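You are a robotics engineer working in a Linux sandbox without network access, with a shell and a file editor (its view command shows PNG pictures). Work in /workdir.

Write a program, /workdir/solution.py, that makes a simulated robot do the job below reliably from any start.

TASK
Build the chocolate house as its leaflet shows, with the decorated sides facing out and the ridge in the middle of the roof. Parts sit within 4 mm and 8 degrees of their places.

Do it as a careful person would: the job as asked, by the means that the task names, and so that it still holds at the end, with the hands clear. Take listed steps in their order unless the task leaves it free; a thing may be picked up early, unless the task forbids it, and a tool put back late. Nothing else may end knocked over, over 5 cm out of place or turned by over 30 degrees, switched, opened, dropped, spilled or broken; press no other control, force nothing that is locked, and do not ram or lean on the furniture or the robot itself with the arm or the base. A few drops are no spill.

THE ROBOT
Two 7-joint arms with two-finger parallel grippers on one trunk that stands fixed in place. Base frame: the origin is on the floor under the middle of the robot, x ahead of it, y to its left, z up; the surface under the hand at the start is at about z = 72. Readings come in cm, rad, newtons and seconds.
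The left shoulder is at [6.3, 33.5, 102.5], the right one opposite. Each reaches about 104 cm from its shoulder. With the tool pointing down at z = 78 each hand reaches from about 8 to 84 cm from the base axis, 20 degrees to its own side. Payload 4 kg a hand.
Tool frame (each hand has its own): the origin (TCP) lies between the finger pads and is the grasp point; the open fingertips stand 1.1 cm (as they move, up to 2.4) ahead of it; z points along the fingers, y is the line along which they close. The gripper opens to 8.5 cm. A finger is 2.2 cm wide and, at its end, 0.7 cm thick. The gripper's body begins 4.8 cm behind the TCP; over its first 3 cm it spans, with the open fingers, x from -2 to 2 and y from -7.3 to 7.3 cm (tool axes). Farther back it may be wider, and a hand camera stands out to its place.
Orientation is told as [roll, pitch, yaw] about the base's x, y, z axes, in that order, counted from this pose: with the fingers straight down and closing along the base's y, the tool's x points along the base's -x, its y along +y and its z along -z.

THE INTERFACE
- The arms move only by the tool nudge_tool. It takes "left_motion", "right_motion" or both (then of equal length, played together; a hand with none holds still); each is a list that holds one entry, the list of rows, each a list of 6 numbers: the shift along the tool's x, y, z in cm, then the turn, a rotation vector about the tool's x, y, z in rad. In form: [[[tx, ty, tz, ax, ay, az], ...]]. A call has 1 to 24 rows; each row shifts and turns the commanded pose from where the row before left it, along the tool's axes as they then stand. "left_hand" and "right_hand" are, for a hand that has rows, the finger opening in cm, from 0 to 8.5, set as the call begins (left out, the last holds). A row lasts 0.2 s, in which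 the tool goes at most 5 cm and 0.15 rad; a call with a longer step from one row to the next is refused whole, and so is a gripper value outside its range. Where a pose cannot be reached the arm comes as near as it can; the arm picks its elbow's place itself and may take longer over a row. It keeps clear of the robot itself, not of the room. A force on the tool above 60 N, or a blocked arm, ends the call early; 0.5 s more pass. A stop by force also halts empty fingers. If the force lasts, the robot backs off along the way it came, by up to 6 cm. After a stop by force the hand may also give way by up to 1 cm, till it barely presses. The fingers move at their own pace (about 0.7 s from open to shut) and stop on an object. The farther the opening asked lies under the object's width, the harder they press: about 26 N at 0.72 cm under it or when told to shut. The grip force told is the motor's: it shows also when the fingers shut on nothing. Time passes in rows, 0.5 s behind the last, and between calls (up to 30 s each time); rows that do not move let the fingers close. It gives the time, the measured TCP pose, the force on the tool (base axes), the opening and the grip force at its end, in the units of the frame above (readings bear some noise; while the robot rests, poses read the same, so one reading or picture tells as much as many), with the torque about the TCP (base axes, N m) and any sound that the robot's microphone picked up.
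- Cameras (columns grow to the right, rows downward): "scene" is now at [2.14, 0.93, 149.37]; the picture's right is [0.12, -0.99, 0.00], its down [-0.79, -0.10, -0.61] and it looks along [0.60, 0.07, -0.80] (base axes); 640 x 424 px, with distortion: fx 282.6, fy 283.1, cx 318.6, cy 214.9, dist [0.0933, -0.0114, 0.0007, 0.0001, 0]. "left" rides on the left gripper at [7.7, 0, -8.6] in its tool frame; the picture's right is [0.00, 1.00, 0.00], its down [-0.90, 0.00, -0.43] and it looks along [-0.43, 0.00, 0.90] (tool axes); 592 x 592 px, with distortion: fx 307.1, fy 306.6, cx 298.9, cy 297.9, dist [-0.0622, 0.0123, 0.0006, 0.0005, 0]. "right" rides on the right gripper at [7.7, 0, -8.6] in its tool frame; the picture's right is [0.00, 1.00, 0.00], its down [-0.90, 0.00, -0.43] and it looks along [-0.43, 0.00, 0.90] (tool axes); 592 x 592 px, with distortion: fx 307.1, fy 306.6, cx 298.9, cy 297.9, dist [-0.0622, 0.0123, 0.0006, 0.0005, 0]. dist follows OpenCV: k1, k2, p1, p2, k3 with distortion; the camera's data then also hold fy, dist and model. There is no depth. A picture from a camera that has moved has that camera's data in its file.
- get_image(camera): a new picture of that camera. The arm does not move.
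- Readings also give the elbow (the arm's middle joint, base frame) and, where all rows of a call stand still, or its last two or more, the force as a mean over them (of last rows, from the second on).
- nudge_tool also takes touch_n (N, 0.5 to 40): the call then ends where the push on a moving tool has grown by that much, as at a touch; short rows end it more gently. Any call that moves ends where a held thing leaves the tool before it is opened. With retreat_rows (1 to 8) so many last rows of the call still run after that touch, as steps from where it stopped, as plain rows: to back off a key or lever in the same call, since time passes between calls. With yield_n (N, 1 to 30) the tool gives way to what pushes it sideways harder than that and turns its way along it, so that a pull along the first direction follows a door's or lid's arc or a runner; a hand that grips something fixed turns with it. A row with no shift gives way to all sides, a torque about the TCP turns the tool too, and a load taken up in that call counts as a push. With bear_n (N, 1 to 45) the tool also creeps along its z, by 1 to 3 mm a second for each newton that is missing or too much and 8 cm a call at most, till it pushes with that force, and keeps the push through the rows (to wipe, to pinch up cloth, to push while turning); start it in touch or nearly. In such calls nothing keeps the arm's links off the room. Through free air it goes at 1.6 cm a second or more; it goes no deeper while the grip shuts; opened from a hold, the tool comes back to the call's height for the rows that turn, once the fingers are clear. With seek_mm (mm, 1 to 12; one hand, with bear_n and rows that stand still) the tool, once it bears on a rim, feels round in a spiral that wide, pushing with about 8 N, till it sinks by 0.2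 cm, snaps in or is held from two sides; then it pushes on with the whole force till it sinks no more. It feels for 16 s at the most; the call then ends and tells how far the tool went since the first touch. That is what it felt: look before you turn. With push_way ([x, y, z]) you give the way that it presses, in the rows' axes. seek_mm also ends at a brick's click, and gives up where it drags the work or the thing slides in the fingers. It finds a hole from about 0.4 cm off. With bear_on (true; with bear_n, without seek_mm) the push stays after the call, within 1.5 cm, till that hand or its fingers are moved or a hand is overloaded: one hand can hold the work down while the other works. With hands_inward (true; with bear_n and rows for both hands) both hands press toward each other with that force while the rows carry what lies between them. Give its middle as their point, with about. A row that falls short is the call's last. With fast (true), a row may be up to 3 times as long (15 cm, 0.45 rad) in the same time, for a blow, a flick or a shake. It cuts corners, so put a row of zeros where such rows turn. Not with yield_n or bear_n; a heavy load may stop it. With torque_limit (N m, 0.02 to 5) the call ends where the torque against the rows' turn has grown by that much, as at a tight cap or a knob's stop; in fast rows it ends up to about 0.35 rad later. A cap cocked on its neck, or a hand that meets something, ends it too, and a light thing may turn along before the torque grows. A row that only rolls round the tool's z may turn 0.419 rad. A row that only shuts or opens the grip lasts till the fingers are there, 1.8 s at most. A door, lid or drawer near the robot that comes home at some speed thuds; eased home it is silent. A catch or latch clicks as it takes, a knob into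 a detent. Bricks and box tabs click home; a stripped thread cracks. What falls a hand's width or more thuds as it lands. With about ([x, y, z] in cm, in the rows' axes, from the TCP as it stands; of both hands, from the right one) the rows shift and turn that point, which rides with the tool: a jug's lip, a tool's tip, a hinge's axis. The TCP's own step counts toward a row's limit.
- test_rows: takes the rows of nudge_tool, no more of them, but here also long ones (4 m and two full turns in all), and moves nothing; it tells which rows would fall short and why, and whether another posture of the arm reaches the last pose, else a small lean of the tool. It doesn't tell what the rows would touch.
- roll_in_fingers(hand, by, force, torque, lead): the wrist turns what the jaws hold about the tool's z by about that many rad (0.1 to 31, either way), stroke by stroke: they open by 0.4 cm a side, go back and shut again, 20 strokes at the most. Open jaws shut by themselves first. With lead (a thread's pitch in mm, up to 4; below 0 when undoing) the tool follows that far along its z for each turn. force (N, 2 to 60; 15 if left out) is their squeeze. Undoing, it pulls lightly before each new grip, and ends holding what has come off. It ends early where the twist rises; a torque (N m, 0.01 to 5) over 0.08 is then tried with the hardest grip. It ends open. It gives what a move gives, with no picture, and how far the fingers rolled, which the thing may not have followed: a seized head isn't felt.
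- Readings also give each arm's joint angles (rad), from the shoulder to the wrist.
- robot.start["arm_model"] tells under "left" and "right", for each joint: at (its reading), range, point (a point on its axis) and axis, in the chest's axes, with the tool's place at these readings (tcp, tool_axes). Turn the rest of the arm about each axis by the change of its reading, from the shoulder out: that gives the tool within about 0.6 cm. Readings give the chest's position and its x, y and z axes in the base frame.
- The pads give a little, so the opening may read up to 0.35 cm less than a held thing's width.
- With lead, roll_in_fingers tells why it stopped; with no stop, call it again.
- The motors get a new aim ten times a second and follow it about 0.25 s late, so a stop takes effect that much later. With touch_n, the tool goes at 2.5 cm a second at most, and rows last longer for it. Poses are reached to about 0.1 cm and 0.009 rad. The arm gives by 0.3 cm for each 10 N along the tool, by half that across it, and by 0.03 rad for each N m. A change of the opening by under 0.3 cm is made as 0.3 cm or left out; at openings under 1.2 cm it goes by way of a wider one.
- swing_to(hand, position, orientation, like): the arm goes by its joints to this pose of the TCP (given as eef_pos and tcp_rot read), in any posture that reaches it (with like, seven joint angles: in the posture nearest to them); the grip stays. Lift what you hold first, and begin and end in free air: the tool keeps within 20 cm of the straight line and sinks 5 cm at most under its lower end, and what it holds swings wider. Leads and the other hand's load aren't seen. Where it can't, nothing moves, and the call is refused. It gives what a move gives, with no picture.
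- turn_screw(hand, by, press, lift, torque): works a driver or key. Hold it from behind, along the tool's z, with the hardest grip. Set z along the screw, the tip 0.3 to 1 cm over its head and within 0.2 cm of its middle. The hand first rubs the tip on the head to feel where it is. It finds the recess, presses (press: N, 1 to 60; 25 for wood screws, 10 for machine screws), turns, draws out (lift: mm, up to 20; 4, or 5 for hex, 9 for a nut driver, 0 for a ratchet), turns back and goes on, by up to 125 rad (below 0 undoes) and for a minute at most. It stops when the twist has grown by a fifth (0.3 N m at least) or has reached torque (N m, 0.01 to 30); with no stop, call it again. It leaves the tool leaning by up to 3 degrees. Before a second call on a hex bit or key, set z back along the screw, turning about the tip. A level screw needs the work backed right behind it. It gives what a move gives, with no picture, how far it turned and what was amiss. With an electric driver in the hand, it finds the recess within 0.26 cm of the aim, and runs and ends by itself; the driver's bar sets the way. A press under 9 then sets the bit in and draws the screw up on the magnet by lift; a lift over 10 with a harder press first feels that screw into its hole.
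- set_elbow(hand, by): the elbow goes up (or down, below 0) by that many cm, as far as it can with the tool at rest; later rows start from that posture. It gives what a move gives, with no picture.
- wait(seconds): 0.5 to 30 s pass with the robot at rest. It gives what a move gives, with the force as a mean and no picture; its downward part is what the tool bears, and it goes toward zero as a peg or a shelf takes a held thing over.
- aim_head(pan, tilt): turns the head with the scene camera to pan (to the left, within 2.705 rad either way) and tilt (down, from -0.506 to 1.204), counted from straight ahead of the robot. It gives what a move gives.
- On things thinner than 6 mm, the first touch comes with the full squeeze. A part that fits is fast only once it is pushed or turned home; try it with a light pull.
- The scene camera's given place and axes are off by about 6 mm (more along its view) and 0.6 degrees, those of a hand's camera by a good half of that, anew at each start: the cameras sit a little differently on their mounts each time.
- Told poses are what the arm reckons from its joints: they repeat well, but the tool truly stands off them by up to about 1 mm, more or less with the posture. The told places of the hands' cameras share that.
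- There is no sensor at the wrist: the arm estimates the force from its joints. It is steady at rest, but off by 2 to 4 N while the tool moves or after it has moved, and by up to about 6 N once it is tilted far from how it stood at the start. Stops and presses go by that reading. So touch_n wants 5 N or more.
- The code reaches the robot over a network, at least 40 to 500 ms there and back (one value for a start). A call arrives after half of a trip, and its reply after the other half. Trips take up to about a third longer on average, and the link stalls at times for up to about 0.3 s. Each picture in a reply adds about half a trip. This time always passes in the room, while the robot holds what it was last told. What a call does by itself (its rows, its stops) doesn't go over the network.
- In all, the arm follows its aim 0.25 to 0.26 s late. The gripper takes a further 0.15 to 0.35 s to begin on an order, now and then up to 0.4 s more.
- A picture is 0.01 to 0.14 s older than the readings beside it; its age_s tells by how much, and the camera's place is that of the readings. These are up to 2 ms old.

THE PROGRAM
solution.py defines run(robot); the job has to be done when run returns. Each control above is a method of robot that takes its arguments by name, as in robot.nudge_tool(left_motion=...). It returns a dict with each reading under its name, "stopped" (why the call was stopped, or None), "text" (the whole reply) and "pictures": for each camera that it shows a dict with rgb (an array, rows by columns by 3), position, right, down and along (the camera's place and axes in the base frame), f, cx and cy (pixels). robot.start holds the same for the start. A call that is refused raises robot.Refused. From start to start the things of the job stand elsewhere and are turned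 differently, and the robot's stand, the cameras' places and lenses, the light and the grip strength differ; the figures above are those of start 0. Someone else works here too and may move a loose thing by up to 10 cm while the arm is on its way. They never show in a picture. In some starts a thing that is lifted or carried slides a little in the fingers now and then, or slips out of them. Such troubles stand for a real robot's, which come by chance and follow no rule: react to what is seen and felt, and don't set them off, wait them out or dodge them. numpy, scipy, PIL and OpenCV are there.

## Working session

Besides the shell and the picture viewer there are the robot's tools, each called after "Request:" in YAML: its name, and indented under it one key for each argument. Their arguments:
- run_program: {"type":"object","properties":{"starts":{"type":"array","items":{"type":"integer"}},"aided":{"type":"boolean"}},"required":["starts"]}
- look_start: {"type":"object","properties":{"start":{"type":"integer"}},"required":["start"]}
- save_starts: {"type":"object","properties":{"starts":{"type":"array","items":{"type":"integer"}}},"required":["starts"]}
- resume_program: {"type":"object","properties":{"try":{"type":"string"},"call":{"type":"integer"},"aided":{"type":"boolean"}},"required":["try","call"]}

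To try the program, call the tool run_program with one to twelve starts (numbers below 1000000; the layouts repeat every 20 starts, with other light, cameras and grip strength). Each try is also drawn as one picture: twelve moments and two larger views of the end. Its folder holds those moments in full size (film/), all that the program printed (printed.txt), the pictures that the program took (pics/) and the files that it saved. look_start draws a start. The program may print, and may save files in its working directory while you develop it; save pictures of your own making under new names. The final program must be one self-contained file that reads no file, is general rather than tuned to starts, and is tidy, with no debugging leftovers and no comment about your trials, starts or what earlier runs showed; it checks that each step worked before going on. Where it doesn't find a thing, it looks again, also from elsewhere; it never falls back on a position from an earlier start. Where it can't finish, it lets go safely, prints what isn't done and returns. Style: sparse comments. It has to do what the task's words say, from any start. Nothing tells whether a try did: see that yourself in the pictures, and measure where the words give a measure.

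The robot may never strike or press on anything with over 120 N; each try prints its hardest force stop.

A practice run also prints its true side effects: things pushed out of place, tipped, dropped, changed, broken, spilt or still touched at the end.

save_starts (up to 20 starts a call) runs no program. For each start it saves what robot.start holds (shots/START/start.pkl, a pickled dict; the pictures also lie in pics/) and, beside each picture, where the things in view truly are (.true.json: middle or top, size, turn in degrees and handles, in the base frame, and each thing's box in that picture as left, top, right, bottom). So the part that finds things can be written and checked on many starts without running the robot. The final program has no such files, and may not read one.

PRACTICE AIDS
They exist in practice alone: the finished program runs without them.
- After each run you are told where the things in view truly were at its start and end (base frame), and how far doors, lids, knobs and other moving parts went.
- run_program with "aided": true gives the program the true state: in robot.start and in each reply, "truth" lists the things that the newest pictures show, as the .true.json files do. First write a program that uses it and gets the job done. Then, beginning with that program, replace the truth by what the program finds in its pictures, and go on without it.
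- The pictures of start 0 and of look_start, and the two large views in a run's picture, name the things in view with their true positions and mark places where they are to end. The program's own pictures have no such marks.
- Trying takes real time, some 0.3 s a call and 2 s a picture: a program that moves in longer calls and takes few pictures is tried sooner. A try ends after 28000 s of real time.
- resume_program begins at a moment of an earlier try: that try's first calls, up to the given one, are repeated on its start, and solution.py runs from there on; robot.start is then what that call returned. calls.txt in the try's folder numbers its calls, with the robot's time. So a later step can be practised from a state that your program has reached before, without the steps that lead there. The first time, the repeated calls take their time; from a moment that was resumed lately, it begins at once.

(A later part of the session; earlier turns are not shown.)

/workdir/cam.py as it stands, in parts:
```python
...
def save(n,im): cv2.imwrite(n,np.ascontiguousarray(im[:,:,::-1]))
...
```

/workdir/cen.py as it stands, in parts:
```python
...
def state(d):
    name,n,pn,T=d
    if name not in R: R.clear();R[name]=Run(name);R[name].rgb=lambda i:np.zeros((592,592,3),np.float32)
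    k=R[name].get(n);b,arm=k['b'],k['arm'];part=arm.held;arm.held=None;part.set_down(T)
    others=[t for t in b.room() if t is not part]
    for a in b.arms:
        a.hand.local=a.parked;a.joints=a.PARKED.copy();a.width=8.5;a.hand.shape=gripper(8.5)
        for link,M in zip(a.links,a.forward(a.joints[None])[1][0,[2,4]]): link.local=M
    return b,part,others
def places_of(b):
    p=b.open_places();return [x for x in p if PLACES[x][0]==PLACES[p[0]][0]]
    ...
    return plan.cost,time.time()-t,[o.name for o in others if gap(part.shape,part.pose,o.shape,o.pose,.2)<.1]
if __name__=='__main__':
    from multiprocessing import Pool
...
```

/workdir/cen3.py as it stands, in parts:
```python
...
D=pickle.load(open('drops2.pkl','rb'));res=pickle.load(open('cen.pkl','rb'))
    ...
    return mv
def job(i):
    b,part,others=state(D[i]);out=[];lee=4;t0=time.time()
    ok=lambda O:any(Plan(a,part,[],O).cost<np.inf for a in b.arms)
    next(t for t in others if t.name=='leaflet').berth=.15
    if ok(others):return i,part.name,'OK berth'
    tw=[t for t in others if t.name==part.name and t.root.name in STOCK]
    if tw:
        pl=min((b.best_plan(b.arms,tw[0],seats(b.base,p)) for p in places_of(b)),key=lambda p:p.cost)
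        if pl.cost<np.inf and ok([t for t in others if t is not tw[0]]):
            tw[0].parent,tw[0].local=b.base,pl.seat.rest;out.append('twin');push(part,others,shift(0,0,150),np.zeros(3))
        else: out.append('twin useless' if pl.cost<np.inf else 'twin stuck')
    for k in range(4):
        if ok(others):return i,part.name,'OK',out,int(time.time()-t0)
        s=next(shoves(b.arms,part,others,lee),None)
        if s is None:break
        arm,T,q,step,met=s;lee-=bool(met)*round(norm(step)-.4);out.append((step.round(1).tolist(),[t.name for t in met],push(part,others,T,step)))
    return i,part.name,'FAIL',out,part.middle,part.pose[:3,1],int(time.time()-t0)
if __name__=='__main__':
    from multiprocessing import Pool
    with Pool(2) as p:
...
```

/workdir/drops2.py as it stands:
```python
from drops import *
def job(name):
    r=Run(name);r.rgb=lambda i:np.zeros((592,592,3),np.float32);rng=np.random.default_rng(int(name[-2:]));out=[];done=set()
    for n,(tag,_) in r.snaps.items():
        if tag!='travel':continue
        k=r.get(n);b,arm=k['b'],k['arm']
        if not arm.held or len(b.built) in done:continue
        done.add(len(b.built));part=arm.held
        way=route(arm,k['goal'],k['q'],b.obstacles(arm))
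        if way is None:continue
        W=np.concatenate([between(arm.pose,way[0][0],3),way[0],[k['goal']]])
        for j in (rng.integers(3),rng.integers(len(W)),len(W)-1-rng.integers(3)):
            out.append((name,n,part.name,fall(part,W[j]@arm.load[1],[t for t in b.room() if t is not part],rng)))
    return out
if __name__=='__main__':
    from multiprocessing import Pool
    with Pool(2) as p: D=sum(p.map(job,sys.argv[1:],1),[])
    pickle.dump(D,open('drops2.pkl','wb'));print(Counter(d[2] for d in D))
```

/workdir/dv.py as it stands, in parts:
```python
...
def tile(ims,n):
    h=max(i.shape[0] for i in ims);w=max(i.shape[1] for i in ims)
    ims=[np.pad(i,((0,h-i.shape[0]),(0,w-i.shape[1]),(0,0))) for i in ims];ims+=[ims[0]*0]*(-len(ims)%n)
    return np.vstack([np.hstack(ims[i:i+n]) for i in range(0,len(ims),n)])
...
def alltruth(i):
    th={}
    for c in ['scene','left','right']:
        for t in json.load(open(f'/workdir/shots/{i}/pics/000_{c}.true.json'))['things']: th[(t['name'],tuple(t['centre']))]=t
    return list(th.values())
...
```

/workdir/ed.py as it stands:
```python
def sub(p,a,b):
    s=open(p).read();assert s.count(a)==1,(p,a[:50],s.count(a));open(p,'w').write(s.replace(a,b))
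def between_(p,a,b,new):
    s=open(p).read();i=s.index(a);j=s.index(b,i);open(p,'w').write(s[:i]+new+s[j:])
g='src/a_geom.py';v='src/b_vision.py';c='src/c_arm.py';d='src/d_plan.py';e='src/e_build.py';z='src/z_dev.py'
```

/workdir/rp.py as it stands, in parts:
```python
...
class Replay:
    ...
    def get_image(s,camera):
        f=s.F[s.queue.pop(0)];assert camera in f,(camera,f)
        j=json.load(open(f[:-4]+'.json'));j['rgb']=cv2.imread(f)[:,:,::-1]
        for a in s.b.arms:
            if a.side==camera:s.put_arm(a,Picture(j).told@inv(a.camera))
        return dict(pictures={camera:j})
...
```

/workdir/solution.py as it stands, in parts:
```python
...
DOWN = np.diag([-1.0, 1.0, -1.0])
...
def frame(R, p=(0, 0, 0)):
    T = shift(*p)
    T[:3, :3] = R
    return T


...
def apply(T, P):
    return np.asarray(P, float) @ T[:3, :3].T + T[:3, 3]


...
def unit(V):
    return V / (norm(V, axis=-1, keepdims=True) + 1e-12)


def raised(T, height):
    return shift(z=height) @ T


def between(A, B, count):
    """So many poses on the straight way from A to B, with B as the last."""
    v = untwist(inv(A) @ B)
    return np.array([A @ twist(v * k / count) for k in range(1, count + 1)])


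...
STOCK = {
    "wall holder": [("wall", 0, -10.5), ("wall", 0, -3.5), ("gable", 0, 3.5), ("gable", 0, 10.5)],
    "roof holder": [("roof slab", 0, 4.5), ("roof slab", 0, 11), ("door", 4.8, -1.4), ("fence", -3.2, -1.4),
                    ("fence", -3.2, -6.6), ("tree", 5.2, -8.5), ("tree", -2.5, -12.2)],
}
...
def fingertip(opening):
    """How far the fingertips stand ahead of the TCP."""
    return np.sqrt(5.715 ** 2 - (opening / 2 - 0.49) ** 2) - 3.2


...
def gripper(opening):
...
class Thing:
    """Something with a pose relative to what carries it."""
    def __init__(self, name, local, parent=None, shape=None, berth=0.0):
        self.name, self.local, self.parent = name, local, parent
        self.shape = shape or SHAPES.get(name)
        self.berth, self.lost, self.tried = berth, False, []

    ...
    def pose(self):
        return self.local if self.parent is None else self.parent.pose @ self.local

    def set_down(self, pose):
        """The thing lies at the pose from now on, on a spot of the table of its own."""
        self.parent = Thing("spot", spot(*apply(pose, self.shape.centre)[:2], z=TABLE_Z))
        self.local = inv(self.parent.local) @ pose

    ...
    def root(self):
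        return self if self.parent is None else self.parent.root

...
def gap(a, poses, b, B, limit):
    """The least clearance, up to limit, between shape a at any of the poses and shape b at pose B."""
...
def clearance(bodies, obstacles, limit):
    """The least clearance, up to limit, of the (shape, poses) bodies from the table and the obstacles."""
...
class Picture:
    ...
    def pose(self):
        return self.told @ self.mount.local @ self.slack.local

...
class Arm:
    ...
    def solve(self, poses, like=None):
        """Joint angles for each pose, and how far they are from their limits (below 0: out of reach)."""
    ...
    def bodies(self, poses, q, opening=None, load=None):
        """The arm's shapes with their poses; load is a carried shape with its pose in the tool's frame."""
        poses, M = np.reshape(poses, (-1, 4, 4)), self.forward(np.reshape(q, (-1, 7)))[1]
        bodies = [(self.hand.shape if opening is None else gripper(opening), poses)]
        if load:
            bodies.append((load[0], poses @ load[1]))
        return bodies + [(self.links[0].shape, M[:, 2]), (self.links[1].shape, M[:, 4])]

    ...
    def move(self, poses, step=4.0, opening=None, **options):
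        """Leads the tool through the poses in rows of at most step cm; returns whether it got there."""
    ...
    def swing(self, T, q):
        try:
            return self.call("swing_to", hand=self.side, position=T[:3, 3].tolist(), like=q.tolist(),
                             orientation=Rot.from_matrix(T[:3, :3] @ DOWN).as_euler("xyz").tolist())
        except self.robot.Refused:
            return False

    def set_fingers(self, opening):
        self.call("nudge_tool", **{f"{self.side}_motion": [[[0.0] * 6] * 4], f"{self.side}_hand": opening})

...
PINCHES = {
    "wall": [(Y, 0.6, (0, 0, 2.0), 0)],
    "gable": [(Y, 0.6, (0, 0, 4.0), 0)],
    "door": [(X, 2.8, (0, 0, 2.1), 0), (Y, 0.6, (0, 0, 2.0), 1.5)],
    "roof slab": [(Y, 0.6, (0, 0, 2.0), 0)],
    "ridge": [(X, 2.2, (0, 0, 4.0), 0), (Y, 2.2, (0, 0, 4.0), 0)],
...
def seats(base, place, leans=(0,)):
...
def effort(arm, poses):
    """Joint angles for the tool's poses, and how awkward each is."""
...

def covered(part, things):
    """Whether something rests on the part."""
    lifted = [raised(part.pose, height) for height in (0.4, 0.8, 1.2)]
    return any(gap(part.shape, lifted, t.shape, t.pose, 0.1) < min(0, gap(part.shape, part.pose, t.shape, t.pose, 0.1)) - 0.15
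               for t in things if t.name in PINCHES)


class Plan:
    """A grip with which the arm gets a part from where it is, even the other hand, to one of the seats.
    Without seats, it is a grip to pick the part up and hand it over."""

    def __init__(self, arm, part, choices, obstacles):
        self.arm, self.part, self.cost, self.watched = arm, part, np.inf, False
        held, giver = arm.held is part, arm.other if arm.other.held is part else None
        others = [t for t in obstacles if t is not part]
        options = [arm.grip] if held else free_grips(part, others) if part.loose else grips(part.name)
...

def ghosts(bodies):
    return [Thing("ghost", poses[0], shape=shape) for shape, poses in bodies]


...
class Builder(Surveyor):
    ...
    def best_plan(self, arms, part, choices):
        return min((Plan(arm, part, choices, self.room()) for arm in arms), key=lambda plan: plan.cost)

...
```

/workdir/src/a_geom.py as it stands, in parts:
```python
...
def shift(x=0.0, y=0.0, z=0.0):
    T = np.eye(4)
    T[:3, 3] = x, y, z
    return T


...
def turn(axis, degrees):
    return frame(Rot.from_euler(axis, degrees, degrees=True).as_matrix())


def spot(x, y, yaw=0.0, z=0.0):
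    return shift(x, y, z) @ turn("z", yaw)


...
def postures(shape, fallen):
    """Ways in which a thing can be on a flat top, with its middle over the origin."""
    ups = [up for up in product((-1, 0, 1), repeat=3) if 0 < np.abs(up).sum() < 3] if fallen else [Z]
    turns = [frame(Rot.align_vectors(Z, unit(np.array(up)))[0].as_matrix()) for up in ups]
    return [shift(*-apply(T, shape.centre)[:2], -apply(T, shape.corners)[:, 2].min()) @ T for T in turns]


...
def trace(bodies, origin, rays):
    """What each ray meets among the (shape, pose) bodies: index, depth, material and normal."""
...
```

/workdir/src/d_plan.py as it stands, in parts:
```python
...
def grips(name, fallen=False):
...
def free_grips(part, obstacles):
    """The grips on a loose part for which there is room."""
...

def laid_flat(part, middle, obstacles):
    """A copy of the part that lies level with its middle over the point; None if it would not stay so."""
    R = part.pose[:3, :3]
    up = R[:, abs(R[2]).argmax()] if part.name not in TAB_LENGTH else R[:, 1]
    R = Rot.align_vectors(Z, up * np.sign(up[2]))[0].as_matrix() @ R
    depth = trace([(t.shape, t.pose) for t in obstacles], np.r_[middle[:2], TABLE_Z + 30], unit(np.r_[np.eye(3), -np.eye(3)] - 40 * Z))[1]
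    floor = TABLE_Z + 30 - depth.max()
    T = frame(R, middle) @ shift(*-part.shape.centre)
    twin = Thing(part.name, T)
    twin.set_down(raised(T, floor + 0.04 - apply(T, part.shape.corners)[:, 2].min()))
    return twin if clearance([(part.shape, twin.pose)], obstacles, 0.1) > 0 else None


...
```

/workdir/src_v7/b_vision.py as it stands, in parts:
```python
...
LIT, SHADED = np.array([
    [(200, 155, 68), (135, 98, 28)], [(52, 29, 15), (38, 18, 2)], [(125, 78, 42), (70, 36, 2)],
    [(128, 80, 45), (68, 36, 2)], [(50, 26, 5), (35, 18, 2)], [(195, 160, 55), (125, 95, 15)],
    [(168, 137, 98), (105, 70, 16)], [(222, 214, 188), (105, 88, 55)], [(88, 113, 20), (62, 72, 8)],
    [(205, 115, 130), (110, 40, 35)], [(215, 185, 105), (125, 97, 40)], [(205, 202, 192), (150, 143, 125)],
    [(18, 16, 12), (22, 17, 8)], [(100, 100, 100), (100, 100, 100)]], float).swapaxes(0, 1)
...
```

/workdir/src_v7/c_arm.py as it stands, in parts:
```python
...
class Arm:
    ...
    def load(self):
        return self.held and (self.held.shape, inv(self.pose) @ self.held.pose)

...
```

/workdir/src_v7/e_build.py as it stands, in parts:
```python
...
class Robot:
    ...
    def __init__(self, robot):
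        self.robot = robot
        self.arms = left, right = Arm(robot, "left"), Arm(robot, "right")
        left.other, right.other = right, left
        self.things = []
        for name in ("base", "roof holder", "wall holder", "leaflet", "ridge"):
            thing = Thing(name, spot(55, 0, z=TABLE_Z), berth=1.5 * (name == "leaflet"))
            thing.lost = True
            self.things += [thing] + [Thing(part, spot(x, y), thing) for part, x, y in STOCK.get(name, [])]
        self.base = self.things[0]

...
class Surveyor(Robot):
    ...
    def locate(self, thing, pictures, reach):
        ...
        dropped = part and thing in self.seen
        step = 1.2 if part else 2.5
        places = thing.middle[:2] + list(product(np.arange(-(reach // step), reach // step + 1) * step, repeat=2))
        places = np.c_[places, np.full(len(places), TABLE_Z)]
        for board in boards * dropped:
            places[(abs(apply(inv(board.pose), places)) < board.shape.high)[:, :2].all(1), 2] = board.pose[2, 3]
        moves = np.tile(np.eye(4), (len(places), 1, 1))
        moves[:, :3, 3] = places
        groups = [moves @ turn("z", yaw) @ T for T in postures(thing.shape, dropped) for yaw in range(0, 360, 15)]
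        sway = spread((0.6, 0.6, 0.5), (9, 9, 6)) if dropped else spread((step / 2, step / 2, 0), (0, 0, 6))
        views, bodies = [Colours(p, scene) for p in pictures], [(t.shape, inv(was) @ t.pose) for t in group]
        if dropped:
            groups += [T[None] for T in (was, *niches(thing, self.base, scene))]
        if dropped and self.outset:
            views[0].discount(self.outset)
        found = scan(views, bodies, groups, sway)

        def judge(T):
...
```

```bash
cd /workdir && export OMP_NUM_THREADS=1 && python - <<'E'
from ed import *
sub(e,'''        groups = [moves @ turn("z", yaw) @ T for T in postures(thing.shape, dropped) for yaw in range(0, 360, 15)]
''','''        yaws = range(-165, 0, 15) if thing.name == "leaflet" else range(0, 360, 15)
        groups = [moves @ turn("z", yaw) @ T for T in postures(thing.shape, dropped) for yaw in yaws]
''')
sub(e,'berth=1.5 * (name == "leaflet")','berth=1.0 * (name == "leaflet")')
open('dv.py','a').write('''
def true_leaflet(b,name):
    L=next(t for t in b.things if t.name=='leaflet');T=[x for x in alltruth(int(name.split('start')[1])%20) if 'leaflet' in x['name']]
    L.berth=1.0
    if T: L.local=spot(*T[0]['centre'][:2],T[0]['yaw'],72)
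    else: L.local=shift(-1)@L.local@turn('z',180*(L.local[0,1]<0))
''')
sub('drops2.py',"done.add(len(b.built));","done.add(len(b.built));true_leaflet(b,name);")
sub('cen.py',"part=arm.held;","true_leaflet(b,name);part=arm.held;")
E
N=$(python -c "import pickle;print(*dict.fromkeys(d[0] for d in pickle.load(open('drops2.pkl','rb'))))"); echo $N; (python drops2.py $N && python cen.py) > cen.txt 2>&1; cat cen.txt | cut -c1-150
```

```text
018_start64 018_start65 018_start66 018_start67 018_start68 018_start69 018_start70 018_start71 018_start72 018_start73 015_start54 015_start55 017_start56 017_start57 017_start58 017_start59 017_start60 017_start61 017_start62 017_start63
Still running in the background as job /tmp/bash_jobs.1000/a1c86c10273a (pid 8877).
```

```bash
cd /workdir; for i in $(seq 57); do [ -f /tmp/bash_jobs.1000/a1c86c10273a/rc ] && break; sleep 10; done; cut -c1-150 cen.txt
```

```text
Counter({'wall': 120, 'gable': 111, 'roof slab': 108, 'fence': 96, 'tree': 81, 'ridge': 54, 'door': 51})
```

```bash
cd /workdir; cat rp.py; cat g30.py; for i in $(seq 50); do [ -f /tmp/bash_jobs.1000/a1c86c10273a/rc ] && break; sleep 10; done; cut -c1-150 cen.txt
```

```text
# rebuild a Builder from the pictures of a clean run
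from dv import *
class Replay:
    def __init__(s,name):
        d='runs/'+name;s.lay=int(name.split('start')[1])%20
        fs=[f for f in sorted(glob.glob(d+'/pics/*.png'),key=lambda p:int(os.path.basename(p).split('_')[0])) if not os.path.basename(f).startswith('000')]
        s.F=dict(zip([int(l.split()[0]) for l in open(d+'/calls.txt') if 'get_image' in l],fs))
        s.start=pickle.load(open(f'shots/{s.lay}/start.pkl','rb'));s.b=b=Builder(s);s.queue=list(s.F)
        b.clear_view=lambda:0;b.travel=b.park=lambda *a:0
        for t in b.things:
            if t.lost:b.find(t)
        for a in b.arms:b.calibrate(a)
        for a in b.arms:s.put_arm(a,a.parked)
        b.calibrate_head()
    def put_arm(s,a,T):
        a.hand.local=T;a.joints=a.solve(T)[0][0]
        for link,M in zip(a.links,a.forward(a.joints[None])[1][0,[2,4]]): link.local=M
    def aim_head(s,**k):
        for a in s.b.arms:s.put_arm(a,a.parked)
    def get_image(s,camera):
        f=s.F[s.queue.pop(0)];assert camera in f,(camera,f)
        j=json.load(open(f[:-4]+'.json'));j['rgb']=cv2.imread(f)[:,:,::-1]
        for a in s.b.arms:
            if a.side==camera:s.put_arm(a,Picture(j).told@inv(a.camera))
        return dict(pictures={camera:j})
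    def pics(s,*cs):
        out=[]
        for _ in (0,1):
            s.queue=list(cs);out=[s.b.overview() if 'scene' in s.F[c] else s.b.arms['right' in s.F[c]].picture() for c in cs]
        return out
    def built(s,n,order=None):
        b=s.b
        for k in range(len(b.built),n):
            c=[t for t in b.things if t.name==PLACES[k][0] and t not in b.built.values()];t=c[(order or {}).get(k,0)]
            t.parent,t.local,b.built[k]=b.base,PLACES[k][1],t
from rp import *
r=Replay('024_start667');b=r.b;r.built(3);arm=b.arms[1];g=[t for t in b.things if t.name=='gable'][1]
arm.hand.shape=gripper(.6);ims=[]
pads=Thing('pads',shift(z=fingertip(.6)-.3),arm.hand);p0=pads.local
g.parent=pads;g.local=inv(pads.local)@inv(Grip(np.array([-.3,0,9.05]),unit(np.array([-.1,0,-1])),Y,.6,Z).pose);arm.held=g
for c in (255,251,248,245,235,191,188,152,132,129):
    P=r.pics(c,c+1);b.measure(P,b.base,.6);out=[]
    for tilt in (.05,2):
        pads.local=p0;fit(P,[g],b.room(),{pads:spread((.3,.05,.3),(tilt,3,tilt))},[pads]);fit(P,[g],b.room(),{pads:spread((.1,.05,.1),(tilt,1,tilt)),P[1].slack:spread(.07,0)})
        out+=['%.2f %s'%(agreement(P,g,b.room(),0),vv(inv(p0)@pads.local))]
    print(c,*out,'| vs seat',vv(inv(b.base.pose@PLACES[3][1])@g.pose))
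    if c in(251,132): ims+=[overlay(p,b.room(),3,around(p,g.middle,110)) for p in P]
save('v/a.png',tile(ims,2))
Counter({'wall': 120, 'gable': 111, 'roof slab': 108, 'fence': 96, 'tree': 81, 'ridge': 54, 'door': 51})
31 of 621
16 018_start64 roof slab [61.84 24.23 76.05] y [ 0.75 -0.02 -0.66] ['roof holder', 'roof slab']
18 018_start64 roof slab [73.39 22.17 72.55] y [-0. -0. -1.] []
29 018_start64 tree [67.56  9.39 75.16] y [-0.25  0.11  0.96] ['base']
34 018_start64 fence [69.74  3.65 75.42] y [0.22 0.88 0.43] ['base', 'tree']
51 018_start65 roof slab [72.29 32.27 73.78] y [-0.01 -0.12 -0.99] ['roof holder', 'leaflet']
52 018_start65 roof slab [71.67 25.31 73.5 ] y [-0.07  0.2  -0.98] ['roof holder']
84 018_start66 roof slab [58.16 26.34 74.1 ] y [0. 0. 1.] ['roof holder']
94 018_start66 tree [45.75 29.23 75.09] y [ 0.76 -0.36 -0.54] ['roof holder', 'fence']
122 018_start67 roof slab [ 55.79 -16.98  73.59] y [-0.05  0.46 -0.89] ['base']
153 018_start68 roof slab [62.5  25.61 74.04] y [0. 0. 1.] ['roof holder']
186 018_start69 roof slab [58.03 31.36 73.  ] y [-0.26 -0.03 -0.97] ['roof holder']
219 018_start70 roof slab [70.74 32.47 73.71] y [-0.48 -0.01 -0.88] ['roof holder']
255 018_start71 roof slab [49.92 34.39 74.09] y [ 0.  0. -1.] ['roof holder', 'roof slab']
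258 018_start71 roof slab [58.37 36.73 73.46] y [-0.27  0.03 -0.96] ['roof holder', 'leaflet']
288 018_start72 roof slab [69.16 30.55 73.48] y [-0.39 -0.05 -0.92] ['roof holder']
296 018_start72 ridge [66.97 19.79 74.14] y [ 0.98 -0.01 -0.21] ['roof holder']
324 018_start73 roof slab [63.91 26.7  73.46] y [-0.23 -0.12 -0.97] ['roof holder']
327 018_start73 roof slab [50.99 19.71 75.69] y [0.5  0.12 0.86] ['roof holder', 'fence']
333 018_start73 tree [42.13 17.7  75.02] y [ 0.66  0.73 -0.16] ['roof holder', 'fence', 'tree']
335 018_start73 tree [44.09  9.55 73.5 ] y [0.17 0.97 0.19] ['base', 'roof holder']
357 015_start54 roof slab [67.44 19.5  74.03] y [0. 0. 1.] ['roof holder']
394 015_start55 roof slab [68.26 19.85 76.26] y [0.7  0.13 0.7 ] ['roof holder', 'roof slab']
396 015_start55 roof slab [62.21 20.19 75.59] y [0.46 0.09 0.88] ['roof holder', 'fence']
450 017_start57 roof slab [52.2  22.24 74.02] y [-0. -0. -1.] ['roof holder', 'roof slab']
451 017_start57 roof slab [47.42 24.37 75.48] y [ 0.44 -0.16  0.89] ['roof holder', 'fence']
480 017_start58 roof slab [51.98 25.16 74.03] y [-0. -0. -1.] ['roof holder']
485 017_start58 roof slab [51.02 12.67 73.18] y [ 0.01 -0.33 -0.94] ['base', 'roof holder']
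513 017_start59 roof slab [48.25 21.6  75.55] y [ 0.47 -0.09  0.88] ['roof holder', 'fence']
538 017_start60 gable [ 81.65 -20.6   72.95] y [-0.14 -0.07 -0.99] ['wall holder']
549 017_start60 roof slab [74.43 40.05 73.56] y [-0.39 -0.16 -0.91] ['roof holder']
582 017_start61 roof slab [46.22 28.57 75.59] y [ 0.47 -0.14  0.87] ['roof holder', 'fence']
```

```bash
cd /workdir && cat > x_leaf.py <<'E'

def run(robot):
    np.set_printoptions(precision=2, suppress=True)
    for h in ("left", "right"): robot.start["pictures"][h] = robot.get_image(camera=h)["pictures"][h]
    b = Builder(robot); arm = b.arms[0]
    def truth(cam):
        o = robot.get_image(camera=cam)
        for t in o["truth"]:
            if "leaflet" in t["name"]: print("  ", t["name"], t["centre"], t["yaw"], t["tilt"], o["left_ft_force"])
    R = (turn("y", -20) @ frame(DOWN))[:3, :3]
    T = frame(R, (70, 25.7, 90))
    q = arm.solve(T)[0][0]; print(arm.swing(T, q), arm.pose[:3, 3], q)
    truth("left")
    arm.set_fingers(0.0)
    arm.move(frame(R, (74, 25.7, 78)), step=1)
    for x in (76, 78, 79):
        print(arm.move(frame(R, (x, 25.7, 78)), step=0.25, touch_n=9), arm.pose[:3, 3]); truth("left")
    arm.move(frame(R, (70, 25.7, 90)), step=1); truth("left")
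E
cat src/[a-g]*.py x_leaf.py > solution.py
```

```text
(no output)
```

Request:
resume_program:
  try: "024_start688"
  call: 198
  aided: true

```text
start 688: the program crashed; ended at 445 s after 4 calls; force stops 0; side effects: none; picture: runs/027_start688/film.png
truly, at the start (base frame, cm): chocolate house base middle [58.2, -4.4, 72.8], turned -90.0 degrees; chocolate gable middle [68.3, -30.6, 78.0], turned -99.0 degrees; chocolate gable middle [61.4, -29.5, 78.0], turned -99.0 degrees; chocolate wall middle [54.5, -28.5, 75.6], turned -99.0 degrees; chocolate wall middle [47.5, -27.5, 75.6], turned -99.0 degrees; chocolate door middle [52.7, 20.4, 75.3], turned -84.0 degrees; chocolate tree middle [45.7, 19.3, 76.4], turned -84.0 degrees; chocolate tree middle [41.2, 26.6, 76.4], turned -84.0 degrees; chocolate fence middle [51.9, 28.4, 74.7], turned -84.0 degrees; chocolate fence middle [46.7, 27.8, 74.7], turned -84.0 degrees; chocolate roof slab middle [64.8, 26.5, 76.2], turned -84.0 degrees; chocolate roof slab middle [58.3, 25.8, 76.2], turned -84.0 degrees; chocolate ridge middle [40.9, 8.3, 74.2], turned -168.0 degrees; roof holder middle [53.6, 25.3, 72.8], turned -84.0 degrees; wall holder middle [57.9, -29.0, 72.8], turned -99.0 degrees; chocolate house leaflet middle [84.9, 25.4, 85.3], turned -93.0 degrees
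truly, at the end (base frame, cm): chocolate house base middle [58.3, -4.4, 72.8], turned -90.0 degrees; chocolate gable middle [64.9, -4.3, 78.0], turned 90.0 degrees; chocolate gable middle [55.5, -4.4, 78.0], turned -89.0 degrees; chocolate wall middle [60.3, -8.5, 75.6], turned 0.0 degrees; chocolate wall middle [60.2, -0.2, 75.6], turned -179.0 degrees; chocolate door middle [54.4, -4.4, 75.4], turned -90.0 degrees; chocolate tree middle [45.7, 19.3, 76.4], turned -84.0 degrees; chocolate tree middle [41.2, 26.6, 76.4], turned -84.0 degrees; chocolate fence middle [51.9, 28.4, 74.7], turned -84.0 degrees; chocolate fence middle [46.7, 27.8, 74.7], turned -84.0 degrees; chocolate roof slab middle [69.5, 27.4, 73.1], turned -85.0 degrees; chocolate roof slab middle [58.3, 25.8, 76.2], turned -84.0 degrees; chocolate ridge middle [40.9, 8.3, 74.2], turned -168.0 degrees; chocolate house leaflet middle [84.9, 25.4, 85.3], turned -93.0 degrees; roof holder middle [53.6, 25.3, 72.8], turned -84.0 degrees; wide stock bag middle [52.0, 56.0, 76.0], turned 86.0 degrees
True [69.98 25.64 90.  ] [ 0.42  0.72  0.51  1.43 -0.45  0.74 -2.94]
Traceback (most recent call last):
  File "solution.py", line 1914, in run
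    truth("left")
    ~~~~~^^^^^^^^
  File "solution.py", line 1910, in truth
    if "leaflet" in t["name"]: print("  ", t["name"], t["centre"], t["yaw"], t["tilt"], o["left_ft_force"])
                                                                                        ~^^^^^^^^^^^^^^^^^
KeyError: 'left_ft_force'
```

```bash
cd /workdir && sed -i 's/, o\["left_ft_force"\]//' x_leaf.py && cat src/[a-g]*.py x_leaf.py > solution.py
```

```text
(no output)
```

Request:
resume_program:
  try: "024_start688"
  call: 198
  aided: true

```text
start 688: the program ran to its end; ended at 461 s after 14 calls; force stops 0; side effects: none; picture: runs/028_start688/film.png
truly, at the start (base frame, cm): chocolate house base middle [58.2, -4.4, 72.8], turned -90.0 degrees; chocolate gable middle [68.3, -30.6, 78.0], turned -99.0 degrees; chocolate gable middle [61.4, -29.5, 78.0], turned -99.0 degrees; chocolate wall middle [54.5, -28.5, 75.6], turned -99.0 degrees; chocolate wall middle [47.5, -27.5, 75.6], turned -99.0 degrees; chocolate door middle [52.7, 20.4, 75.3], turned -84.0 degrees; chocolate tree middle [45.7, 19.3, 76.4], turned -84.0 degrees; chocolate tree middle [41.2, 26.6, 76.4], turned -84.0 degrees; chocolate fence middle [51.9, 28.4, 74.7], turned -84.0 degrees; chocolate fence middle [46.7, 27.8, 74.7], turned -84.0 degrees; chocolate roof slab middle [64.8, 26.5, 76.2], turned -84.0 degrees; chocolate roof slab middle [58.3, 25.8, 76.2], turned -84.0 degrees; chocolate ridge middle [40.9, 8.3, 74.2], turned -168.0 degrees; roof holder middle [53.6, 25.3, 72.8], turned -84.0 degrees; wall holder middle [57.9, -29.0, 72.8], turned -99.0 degrees; chocolate house leaflet middle [84.9, 25.4, 85.3], turned -93.0 degrees
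truly, at the end (base frame, cm): chocolate house base middle [58.3, -4.4, 72.8], turned -90.0 degrees; chocolate gable middle [64.9, -4.3, 78.0], turned 90.0 degrees; chocolate gable middle [55.5, -4.4, 78.0], turned -89.0 degrees; chocolate wall middle [60.3, -8.5, 75.6], turned 0.0 degrees; chocolate wall middle [60.2, -0.2, 75.6], turned -179.0 degrees; chocolate door middle [54.4, -4.4, 75.4], turned -90.0 degrees; chocolate tree middle [45.7, 19.3, 76.4], turned -84.0 degrees; chocolate tree middle [41.2, 26.6, 76.4], turned -84.0 degrees; chocolate fence middle [51.9, 28.4, 74.7], turned -84.0 degrees; chocolate fence middle [46.7, 27.8, 74.7], turned -84.0 degrees; chocolate roof slab middle [69.5, 27.4, 73.1], turned -85.0 degrees; chocolate roof slab middle [58.3, 25.8, 76.2], turned -84.0 degrees; chocolate ridge middle [40.9, 8.3, 74.2], turned -168.0 degrees; chocolate house leaflet middle [88.4, 25.4, 85.3], turned -93.0 degrees; roof holder middle [53.6, 25.3, 72.8], turned -84.0 degrees; wide stock bag middle [52.0, 56.0, 76.0], turned 86.0 degrees
True [70.03 25.68 90.04] [ 0.42  0.72  0.51  1.43 -0.45  0.74 -2.94]
   chocolate house leaflet [84.9, 25.4, 85.3] -93.0 0
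True [76.06 25.67 78.16]
   chocolate house leaflet [85.4, 25.4, 85.3] -93.0 0
True [77.93 25.59 78.14]
   chocolate house leaflet [87.3, 25.4, 85.3] -93.0 0
True [78.96 25.76 77.88]
   chocolate house leaflet [88.4, 25.4, 85.3] -93.0 0
   chocolate house leaflet [88.4, 25.4, 85.3] -93.0 0
```

```bash
cd /workdir && cp final_v7.py solution.py && export OMP_NUM_THREADS=1 && cat > e1.py <<'E'
from ed import *
between_(d,"def laid_flat","def ghosts",'''def grippable(arms, name, pose, obstacles):
    part = Thing(name, pose)
    part.set_down(pose)
    return any(Plan(arm, part, [], obstacles).cost < np.inf for arm in arms)


def pushing_pose(arms, thing, point, step, obstacles):
    """An arm, with its pose and joint angles, whose shut fingers stand just before the point of the thing,
    free to push it by the level step."""
    way, others = unit(step), [t for t in obstacles if t is not thing]
    heading = frame(np.array([way, np.cross(Z, way), Z]).T)
    turns = [heading @ turn("x", sideways) @ turn("y", ahead) @ turn("z", yaw) @ frame(DOWN)
             for sideways, ahead, yaw in product((0, -20, 20, -40, 40), (0, -15, 15, -30, 30), range(0, 360, 90))]
    tip = np.array(list(product((-1.1, 1.1), (-0.8, 0.8), [fingertip(0)])))
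    for depth, back in product((1.0, 0.6, 0.35, 0.15), (0.3, 0.7)):
        poses = np.array([shift(*point - way * (back + (apply(T, tip) @ way).max()) - Z * (depth + apply(T, tip)[:, 2].min())) @ T
                          for T in turns])
        options = [(cost, arm, T, q) for arm in arms for T, q, cost in zip(poses, *effort(arm, poses)) if cost < np.inf]
        for _, arm, T, q in sorted(options, key=first):
            path = [T @ shift(z=-3), T, *between(T, shift(*step) @ T, 8)]
            if (clearance([(gripper(0), path[:2])], [thing], 0.2) > 0.1 and clearance(arm.bodies(path, q, 0), others, 0.1) > 0.05
                    and arm.solve(path[-1], q)[1][0] > 0):
                return arm, T, q
    return None


def pushes(arms, part, things):
    """Pushes that may make room to grip a fallen part, the most promising first: the thing to push, the point
    to push at, the step, and the boards that would go along."""
    others = [t for t in things if t is not part]
    for leaflet in (t for t in others if t.name == "leaflet" and t.leeway > 3):
        step = 3.5 * leaflet.pose[:3, 1]
        moved = Thing("leaflet", shift(*step) @ leaflet.pose, berth=leaflet.berth)
        if gap(part.shape, part.pose, leaflet.shape, leaflet.pose, 5) < 5:
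            yield leaflet, apply(leaflet.pose, (0, -6.5, 5.5)), step, [leaflet]
    ways = [k * unit(axis * (1, 1, 0)) for axis in part.pose[:3, :3].T if abs(axis[2]) < 0.75 for k in (-1, 1)]
    points, doubtful = apply(part.pose, part.shape.points), []
    for length, way in product((2, 3, 4, 6, 8, 11, 14), ways):
        path = between(part.pose, shift(*way * length) @ part.pose, 2 * length)
        met = [t for t in others if runs_into(part, path, t)]
        if all(t.name in ("base", *STOCK) and length < t.leeway for t in met):
            line = points[abs((points - part.middle) @ np.cross(way, Z)) < 0.7]
            push = part, line[(line @ way).argmin()], way * (length + 0.5), met
            if grippable(arms, part.name, path[-1], others):
                yield push
            else:
                room = min(gap(part.shape, path[-1], t.shape, t.pose, 3) for t in others)
                doubtful.append((0.1 * length - room, push))
    yield from (push for _, push in sorted(doubtful, key=first))


''')
between_(d,"def covered","class Plan",'''def runs_into(part, poses, thing):
    resting = min(0, gap(part.shape, part.pose, thing.shape, thing.pose, 0.1))
    return gap(part.shape, poses, thing.shape, thing.pose, 0.1) < resting - 0.15


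def covered(part, things):
    """Whether something rests on the part."""
    return any(runs_into(part, [raised(part.pose, height) for height in (0.4, 0.8, 1.2)], t) for t in things if t.name in PINCHES)


''')
sub(g,"self.berth, self.lost, self.tried = berth, False, []","self.berth, self.leeway, self.lost, self.tried = berth, 4.0, False, []")
between_('cen3.py',"def job(i)","if __name__",'''def job(i):
    b,part,others=state(D[i]);out=[];t0=time.time()
    for t in others:t.leeway=4.0
    ok=lambda O:any(Plan(a,part,[],O).cost<np.inf for a in b.arms)
    tw=[t for t in others if t.name==part.name and t.root.name in STOCK]
    for k in range(6):
        if ok(others):return i,part.name,'OK',out,int(time.time()-t0)
        if tw:
            pl=min((b.best_plan(b.arms,tw[0],seats(b.base,p)) for p in places_of(b)),key=lambda p:p.cost)
            if pl.cost<np.inf:
                tw[0].parent,tw[0].local=b.base,pl.seat.rest;out.append('twin');push(part,others,shift(0,0,150),np.zeros(3));tw=[];continue
        for thing,point,step,met in pushes(b.arms,part,others+[part]):
            s=pushing_pose(b.arms,thing,point,step,others+[part])
            if s:break
        else:break
        for t in met:t.leeway-=norm(step)
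        out.append((thing.name[-4:],step[:2].round(1).tolist(),*[t.name[-6:] for t in met],push(part,others,s[1],step)))
    return i,part.name,'FAIL',out,part.middle,part.pose[:3,1],int(time.time()-t0)
''')
E
python e1.py; time timeout 575 python cen3.py | tr -d "'" | cut -c1-330
```

```text
16 roof slab OK [(slab, [0.1, 3.5], []), twin] 22
18 roof slab FAIL [(slab, [0.1, -2.5], []), (slab, [-0.1, 2.5], []), (slab, [0.2, -2.5], []), (slab, [-0.2, 2.5], []), (slab, [0.2, -2.5], []), (slab, [-0.2, 2.5], [])] [73.25 22.69 72.55] [-0. -0. -1.] 290
29 tree FAIL [(tree, [0.9, -2.3], [base 0.5/1]), (tree, [-0.8, 2.4], []), (tree, [0.8, -2.4], [base 0.4/1]), (tree, [-0.8, 2.4], []), (tree, [0.8, -2.4], [base 0.3/1]), (tree, [-0.8, 2.4], [])] [67.78  8.41 75.1 ] [-0.24  0.12  0.96] 521
34 fence FAIL [] [69.74  3.65 75.42] [0.22 0.88 0.43] 139
51 roof slab OK [twin, (slab, [-1.0, 11.5], []), (slab, [-0.7, 11.5], [])] 77
real	9m35.018s
user	0m0.309s
sys	0m0.082s
```

```bash
cd /workdir && export OMP_NUM_THREADS=1 && python - <<'E'
from ed import *
sub(d,"clearance([(gripper(0), path[:2])], [thing], 0.2) > 0.1","gap(gripper(0), path[:2], thing.shape, thing.pose, 0.2) > 0.1")
E
cat > g35.py <<'E'
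from cen import *
D=pickle.load(open('drops2.pkl','rb'));ims=[]
def render(things,target,az,el,dist=30,n=300,extra=()):
    T=shift(*target)@turn('z',az)@turn('y',-90-el)@turn('z',90)@shift(z=-dist)
    u,v=np.meshgrid(*[np.linspace(-.45,.45,n)]*2);rays=unit(np.stack([u,v,u*0+1],-1).reshape(-1,3)@T[:3,:3].T)
    i,dp,m,N=trace([(t.shape,t.pose) for t in things]+list(extra),T[:3,3],rays)
    return ((LIT[m]/255)**.6*255*(.65+.35*N@unit(np.array([-.5,.3,.8])))[:,None]).reshape(n,n,3)
if __name__=='__main__':
  for i in map(int,sys.argv[1:]):
    b,part,others=state(D[i]);G=grips(part.name,True);t=time.time();F=free_grips(part,others);t1=time.time();[Plan(a,part,[],others) for a in b.arms]
    print(i,part.name,len(G),len(F),'%.1f %.1f'%(t1-t,time.time()-t1))
    im=np.ascontiguousarray(render(others+[part],part.middle,80,50));cv2.putText(im,str(i),(4,16),0,.6,(255,0,0),2);ims.append(im)
  save('v/a.png',tile(ims,4))
E
python g35.py 29 34 94 296 333 335 394 485 513 288 52 122
```

```text
29 tree 12480 0 1.3 2.5
34 fence 2124 0 0.5 1.0
94 tree 12480 0 1.3 2.5
296 ridge 4540 21 0.2 1.8
333 tree 12480 0 1.3 2.7
335 tree 12480 1 0.4 0.7
394 roof slab 9132 0 1.2 2.3
485 roof slab 9132 0 0.5 1.0
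513 roof slab 9132 0 1.1 2.2
288 roof slab 9132 92 0.6 1.2
52 roof slab 9132 0 2.1 4.1
122 roof slab 9132 0 0.2 0.5
```

View /workdir/v/a.png

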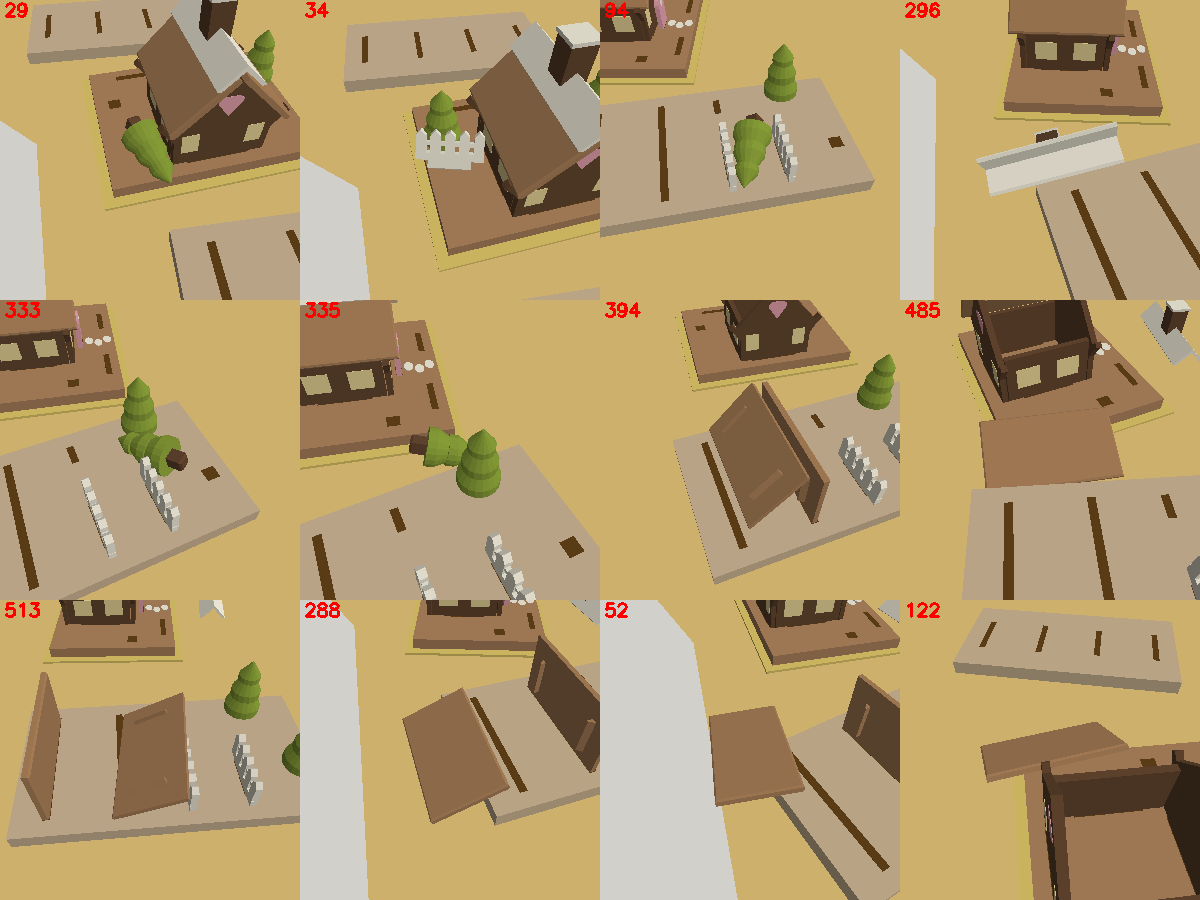

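```bash
cd /workdir && export OMP_NUM_THREADS=1 && cat > e1.py <<'E'
from ed import *
between_(d,"def grippable","def ghosts",'''class Push:
    """Shut fingers push a thing by a level step, at a point of it; the boards in its way go along.
    Arm is None if neither can."""

    def __init__(self, arms, thing, point, step, boards, obstacles):
        self.arm, self.thing, self.step, self.boards = None, thing, step, boards
        self.result = shift(*step) @ thing.pose
        way, others = unit(step), [t for t in obstacles if t is not thing]
        heading = frame(np.array([way, np.cross(Z, way), Z]).T)
        turns = [heading @ turn("x", sideways) @ turn("y", ahead) @ turn("z", yaw) @ frame(DOWN)
                 for sideways, ahead, yaw in product((0, -20, 20, -40, 40), (0, -15, 15, -30, 30), range(0, 360, 90))]
        ends = [apply(T, list(product((-1.1, 1.1), (-0.8, 0.8), [fingertip(0)]))) for T in turns]
        for depth, back in product((1.0, 0.6, 0.35, 0.15), (0.3, 0.7)):
            poses = np.array([shift(*point - way * (back + (P @ way).max()) - Z * (depth + P[:, 2].min())) @ T
                              for T, P in zip(turns, ends)])
            options = [(cost, arm, T, q) for arm in arms for T, q, cost in zip(poses, *effort(arm, poses)) if cost < np.inf]
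            for _, arm, T, q in sorted(options, key=first):
                path = [T @ shift(z=-3), T, *between(T, shift(*step + back * way) @ T, 8)]
                if (gap(gripper(0), path[:2], thing.shape, thing.pose, 0.2) > 0.1
                        and clearance(arm.bodies(path, q, 0), others, 0.1) > 0.05 and arm.solve(path[-1], q)[1][0] > 0):
                    self.arm, self.q, self.path = arm, q, inv(thing.pose) @ path
                    return


def best_push(arms, part, things):
    """The push that is likeliest to make room for gripping a fallen part; None if there is none."""
    others = [t for t in things if t is not part]

    def helps(push):
        moved = Thing(push.thing.name, push.result, berth=push.thing.berth)
        moved.set_down(push.result)
        scene = [moved if t is push.thing else t for t in things]
        return any(Plan(arm, scene[things.index(part)], [], scene).cost < np.inf for arm in arms)

    def room(push):
        neighbours = others if push.thing is part else [part]
        return sum(gap(push.thing.shape, push.result, t.shape, t.pose, 5) - gap(push.thing.shape, push.thing.pose, t.shape, t.pose, 5)
                   for t in neighbours) - 0.2 * norm(push.step)

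    found = [Push(arms, t, apply(t.pose, (0, -6.5, 5.5)), 3 * t.pose[:3, 1], [t], things)
             for t in others if t.name == "leaflet" and t.leeway > 3]
    points = apply(part.pose, part.shape.points)
    for way in (k * unit(axis * (1, 1, 0)) for axis in part.pose[:3, :3].T if abs(axis[2]) < 0.75 for k in (-1, 1)):
        line = points[abs((points - part.middle) @ np.cross(way, Z)) < 0.7]
        for length in (2, 3, 5, 8, 11, 14) * all(way @ earlier > -0.7 for earlier in part.pushed):
            path = between(part.pose, shift(*way * length) @ part.pose, 2 * length)
            met = [t for t in others if runs_into(part, path, t)]
            if any(t.name not in ("base", *STOCK) or length > t.leeway for t in met):
                break
            found.append(Push(arms, part, line[(line @ way).argmin()], way * length, met, things))
            if not found[-1].arm:
                break
    found = sorted((push for push in found if push.arm), key=lambda push: norm(push.step) * (push.thing is part))
    return next(filter(helps, found), None) or max(found, key=room, default=None)


''')
sub(g,"self.berth, self.leeway, self.lost, self.tried = berth, 4.0, False, []","self.berth, self.leeway, self.lost, self.tried, self.pushed = berth, 3.5, False, [], []")
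sub('cen3.py',"for t in others:t.leeway=4.0","for t in others+[part]:t.leeway=3.5;t.pushed=[]")
between_('cen3.py',"        for thing,point,step","    return i,part.name,'FAIL'",'''        s=best_push(b.arms,part,others+[part])
        if not s:break
        for t in s.boards:t.leeway-=norm(s.step)
        s.thing.pushed=[unit(s.step)];P=s.thing.pose@s.path
        out.append((s.thing.name[-4:],s.step[:2].round().astype(int).tolist(),*[t.name[-6:] for t in s.boards if t is not s.thing],*push(part,others,P[1],(P[-1]-P[1])[:3,3])))
''')
E
python e1.py; (python cen3.py | tr -d "'" | cut -c1-300 > cen3.txt 2>&1; echo END >> cen3.txt) & sleep 575; cat cen3.txt
```

```text
16 roof slab OK [(slab, [0, 3]), twin] 24
18 roof slab OK [(flet, [3, 0], leaflet 3.0/1)] 15
29 tree FAIL [(tree, [1, -2], base 0.3/1), (flet, [3, 0], leaflet 3.0/1)] [68.27  7.33 75.1 ] [-0.25  0.11  0.96] 40
34 fence FAIL [(flet, [3, 0], leaflet 3.0/1)] [69.76  3.65 75.37] [0.2  0.87 0.45] 18
51 roof slab OK [twin, (flet, [3, 0], leaflet 3.0/1), (slab, [-2, 0], holder), (slab, [-2, 14])] 42
52 roof slab OK [twin, (flet, [3, 0], leaflet 3.0/1)] 16
84 roof slab OK [twin] 6
94 tree FAIL [twin, (flet, [3, 0], leaflet 3.1/0)] [45.75 29.24 75.1 ] [ 0.76 -0.36 -0.54] 18
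122 roof slab OK [twin, (slab, [0, -3])] 12
153 roof slab OK [twin] 5
186 roof slab OK [twin, (flet, [3, 0], leaflet 3.0/1), (slab, [-2, 0], holder, roof holder 1.7/0)] 46
219 roof slab OK [twin, (slab, [0, 2]), (flet, [3, 0], leaflet 3.1/0), (slab, [0, 2]), (slab, [0, 14])] 43
255 roof slab OK [twin] 6
258 roof slab OK [(flet, [3, 0], leaflet 3.0/1)] 8
288 roof slab OK [twin, (flet, [3, 0], leaflet 3.0/1), (slab, [2, 0]), (slab, [0, 3])] 49
296 ridge FAIL [(idge, [5, 0], leaflet 0.4/0), (flet, [3, 0], leaflet 3.0/1), (idge, [0, 2], holder), (idge, [-2, -1]), (idge, [-3, -1]), (idge, [-3, -1])] [72.51 21.32 73.51] [ 0.96  0.29 -0.  ] 102
324 roof slab OK [twin, (flet, [3, 0], leaflet 3.0/1), (slab, [-2, 0], holder, roof holder 0.7/0)] 20
327 roof slab OK [(slab, [0, 2]), (slab, [0, 2])] 26
333 tree OK [twin, (tree, [-1, 1])] 24
335 tree OK [twin, (tree, [0, -2], base, base 1.5/2)] 24
357 roof slab OK [twin] 4
394 roof slab OK [(slab, [0, 2])] 11
396 roof slab OK [(slab, [0, 2])] 11
450 roof slab OK [twin] 6
451 roof slab OK [twin] 4
480 roof slab OK [twin] 6
485 roof slab OK [(slab, [3, 0]), (slab, [0, 3], holder, roof holder 2.0/6)] 21
513 roof slab OK [twin, (slab, [2, 0])] 13
538 gable OK [twin] 2
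549 roof slab OK [(slab, [-3, 7], base 0.2/0), (slab, [-4, 10])] 31
582 roof slab OK [twin, (slab, [2, -1])] 12
END
```

```bash
cd /workdir; for i in $(seq 57); do grep -q END cen3.txt && break; sleep 10; done; cat cen3.txt
```

```text
16 roof slab OK [(slab, [0, 3]), twin] 24
18 roof slab OK [(flet, [3, 0], leaflet 3.0/1)] 15
29 tree FAIL [(tree, [1, -2], base 0.3/1), (flet, [3, 0], leaflet 3.0/1)] [68.27  7.33 75.1 ] [-0.25  0.11  0.96] 40
34 fence FAIL [(flet, [3, 0], leaflet 3.0/1)] [69.76  3.65 75.37] [0.2  0.87 0.45] 18
51 roof slab OK [twin, (flet, [3, 0], leaflet 3.0/1), (slab, [-2, 0], holder), (slab, [-2, 14])] 42
52 roof slab OK [twin, (flet, [3, 0], leaflet 3.0/1)] 16
84 roof slab OK [twin] 6
94 tree FAIL [twin, (flet, [3, 0], leaflet 3.1/0)] [45.75 29.24 75.1 ] [ 0.76 -0.36 -0.54] 18
122 roof slab OK [twin, (slab, [0, -3])] 12
153 roof slab OK [twin] 5
186 roof slab OK [twin, (flet, [3, 0], leaflet 3.0/1), (slab, [-2, 0], holder, roof holder 1.7/0)] 46
219 roof slab OK [twin, (slab, [0, 2]), (flet, [3, 0], leaflet 3.1/0), (slab, [0, 2]), (slab, [0, 14])] 43
255 roof slab OK [twin] 6
258 roof slab OK [(flet, [3, 0], leaflet 3.0/1)] 8
288 roof slab OK [twin, (flet, [3, 0], leaflet 3.0/1), (slab, [2, 0]), (slab, [0, 3])] 49
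296 ridge FAIL [(idge, [5, 0], leaflet 0.4/0), (flet, [3, 0], leaflet 3.0/1), (idge, [0, 2], holder), (idge, [-2, -1]), (idge, [-3, -1]), (idge, [-3, -1])] [72.51 21.32 73.51] [ 0.96  0.29 -0.  ] 102
324 roof slab OK [twin, (flet, [3, 0], leaflet 3.0/1), (slab, [-2, 0], holder, roof holder 0.7/0)] 20
327 roof slab OK [(slab, [0, 2]), (slab, [0, 2])] 26
333 tree OK [twin, (tree, [-1, 1])] 24
335 tree OK [twin, (tree, [0, -2], base, base 1.5/2)] 24
357 roof slab OK [twin] 4
394 roof slab OK [(slab, [0, 2])] 11
396 roof slab OK [(slab, [0, 2])] 11
450 roof slab OK [twin] 6
451 roof slab OK [twin] 4
480 roof slab OK [twin] 6
485 roof slab OK [(slab, [3, 0]), (slab, [0, 3], holder, roof holder 2.0/6)] 21
513 roof slab OK [twin, (slab, [2, 0])] 13
538 gable OK [twin] 2
549 roof slab OK [(slab, [-3, 7], base 0.2/0), (slab, [-4, 10])] 31
582 roof slab OK [twin, (slab, [2, -1])] 12
END
```

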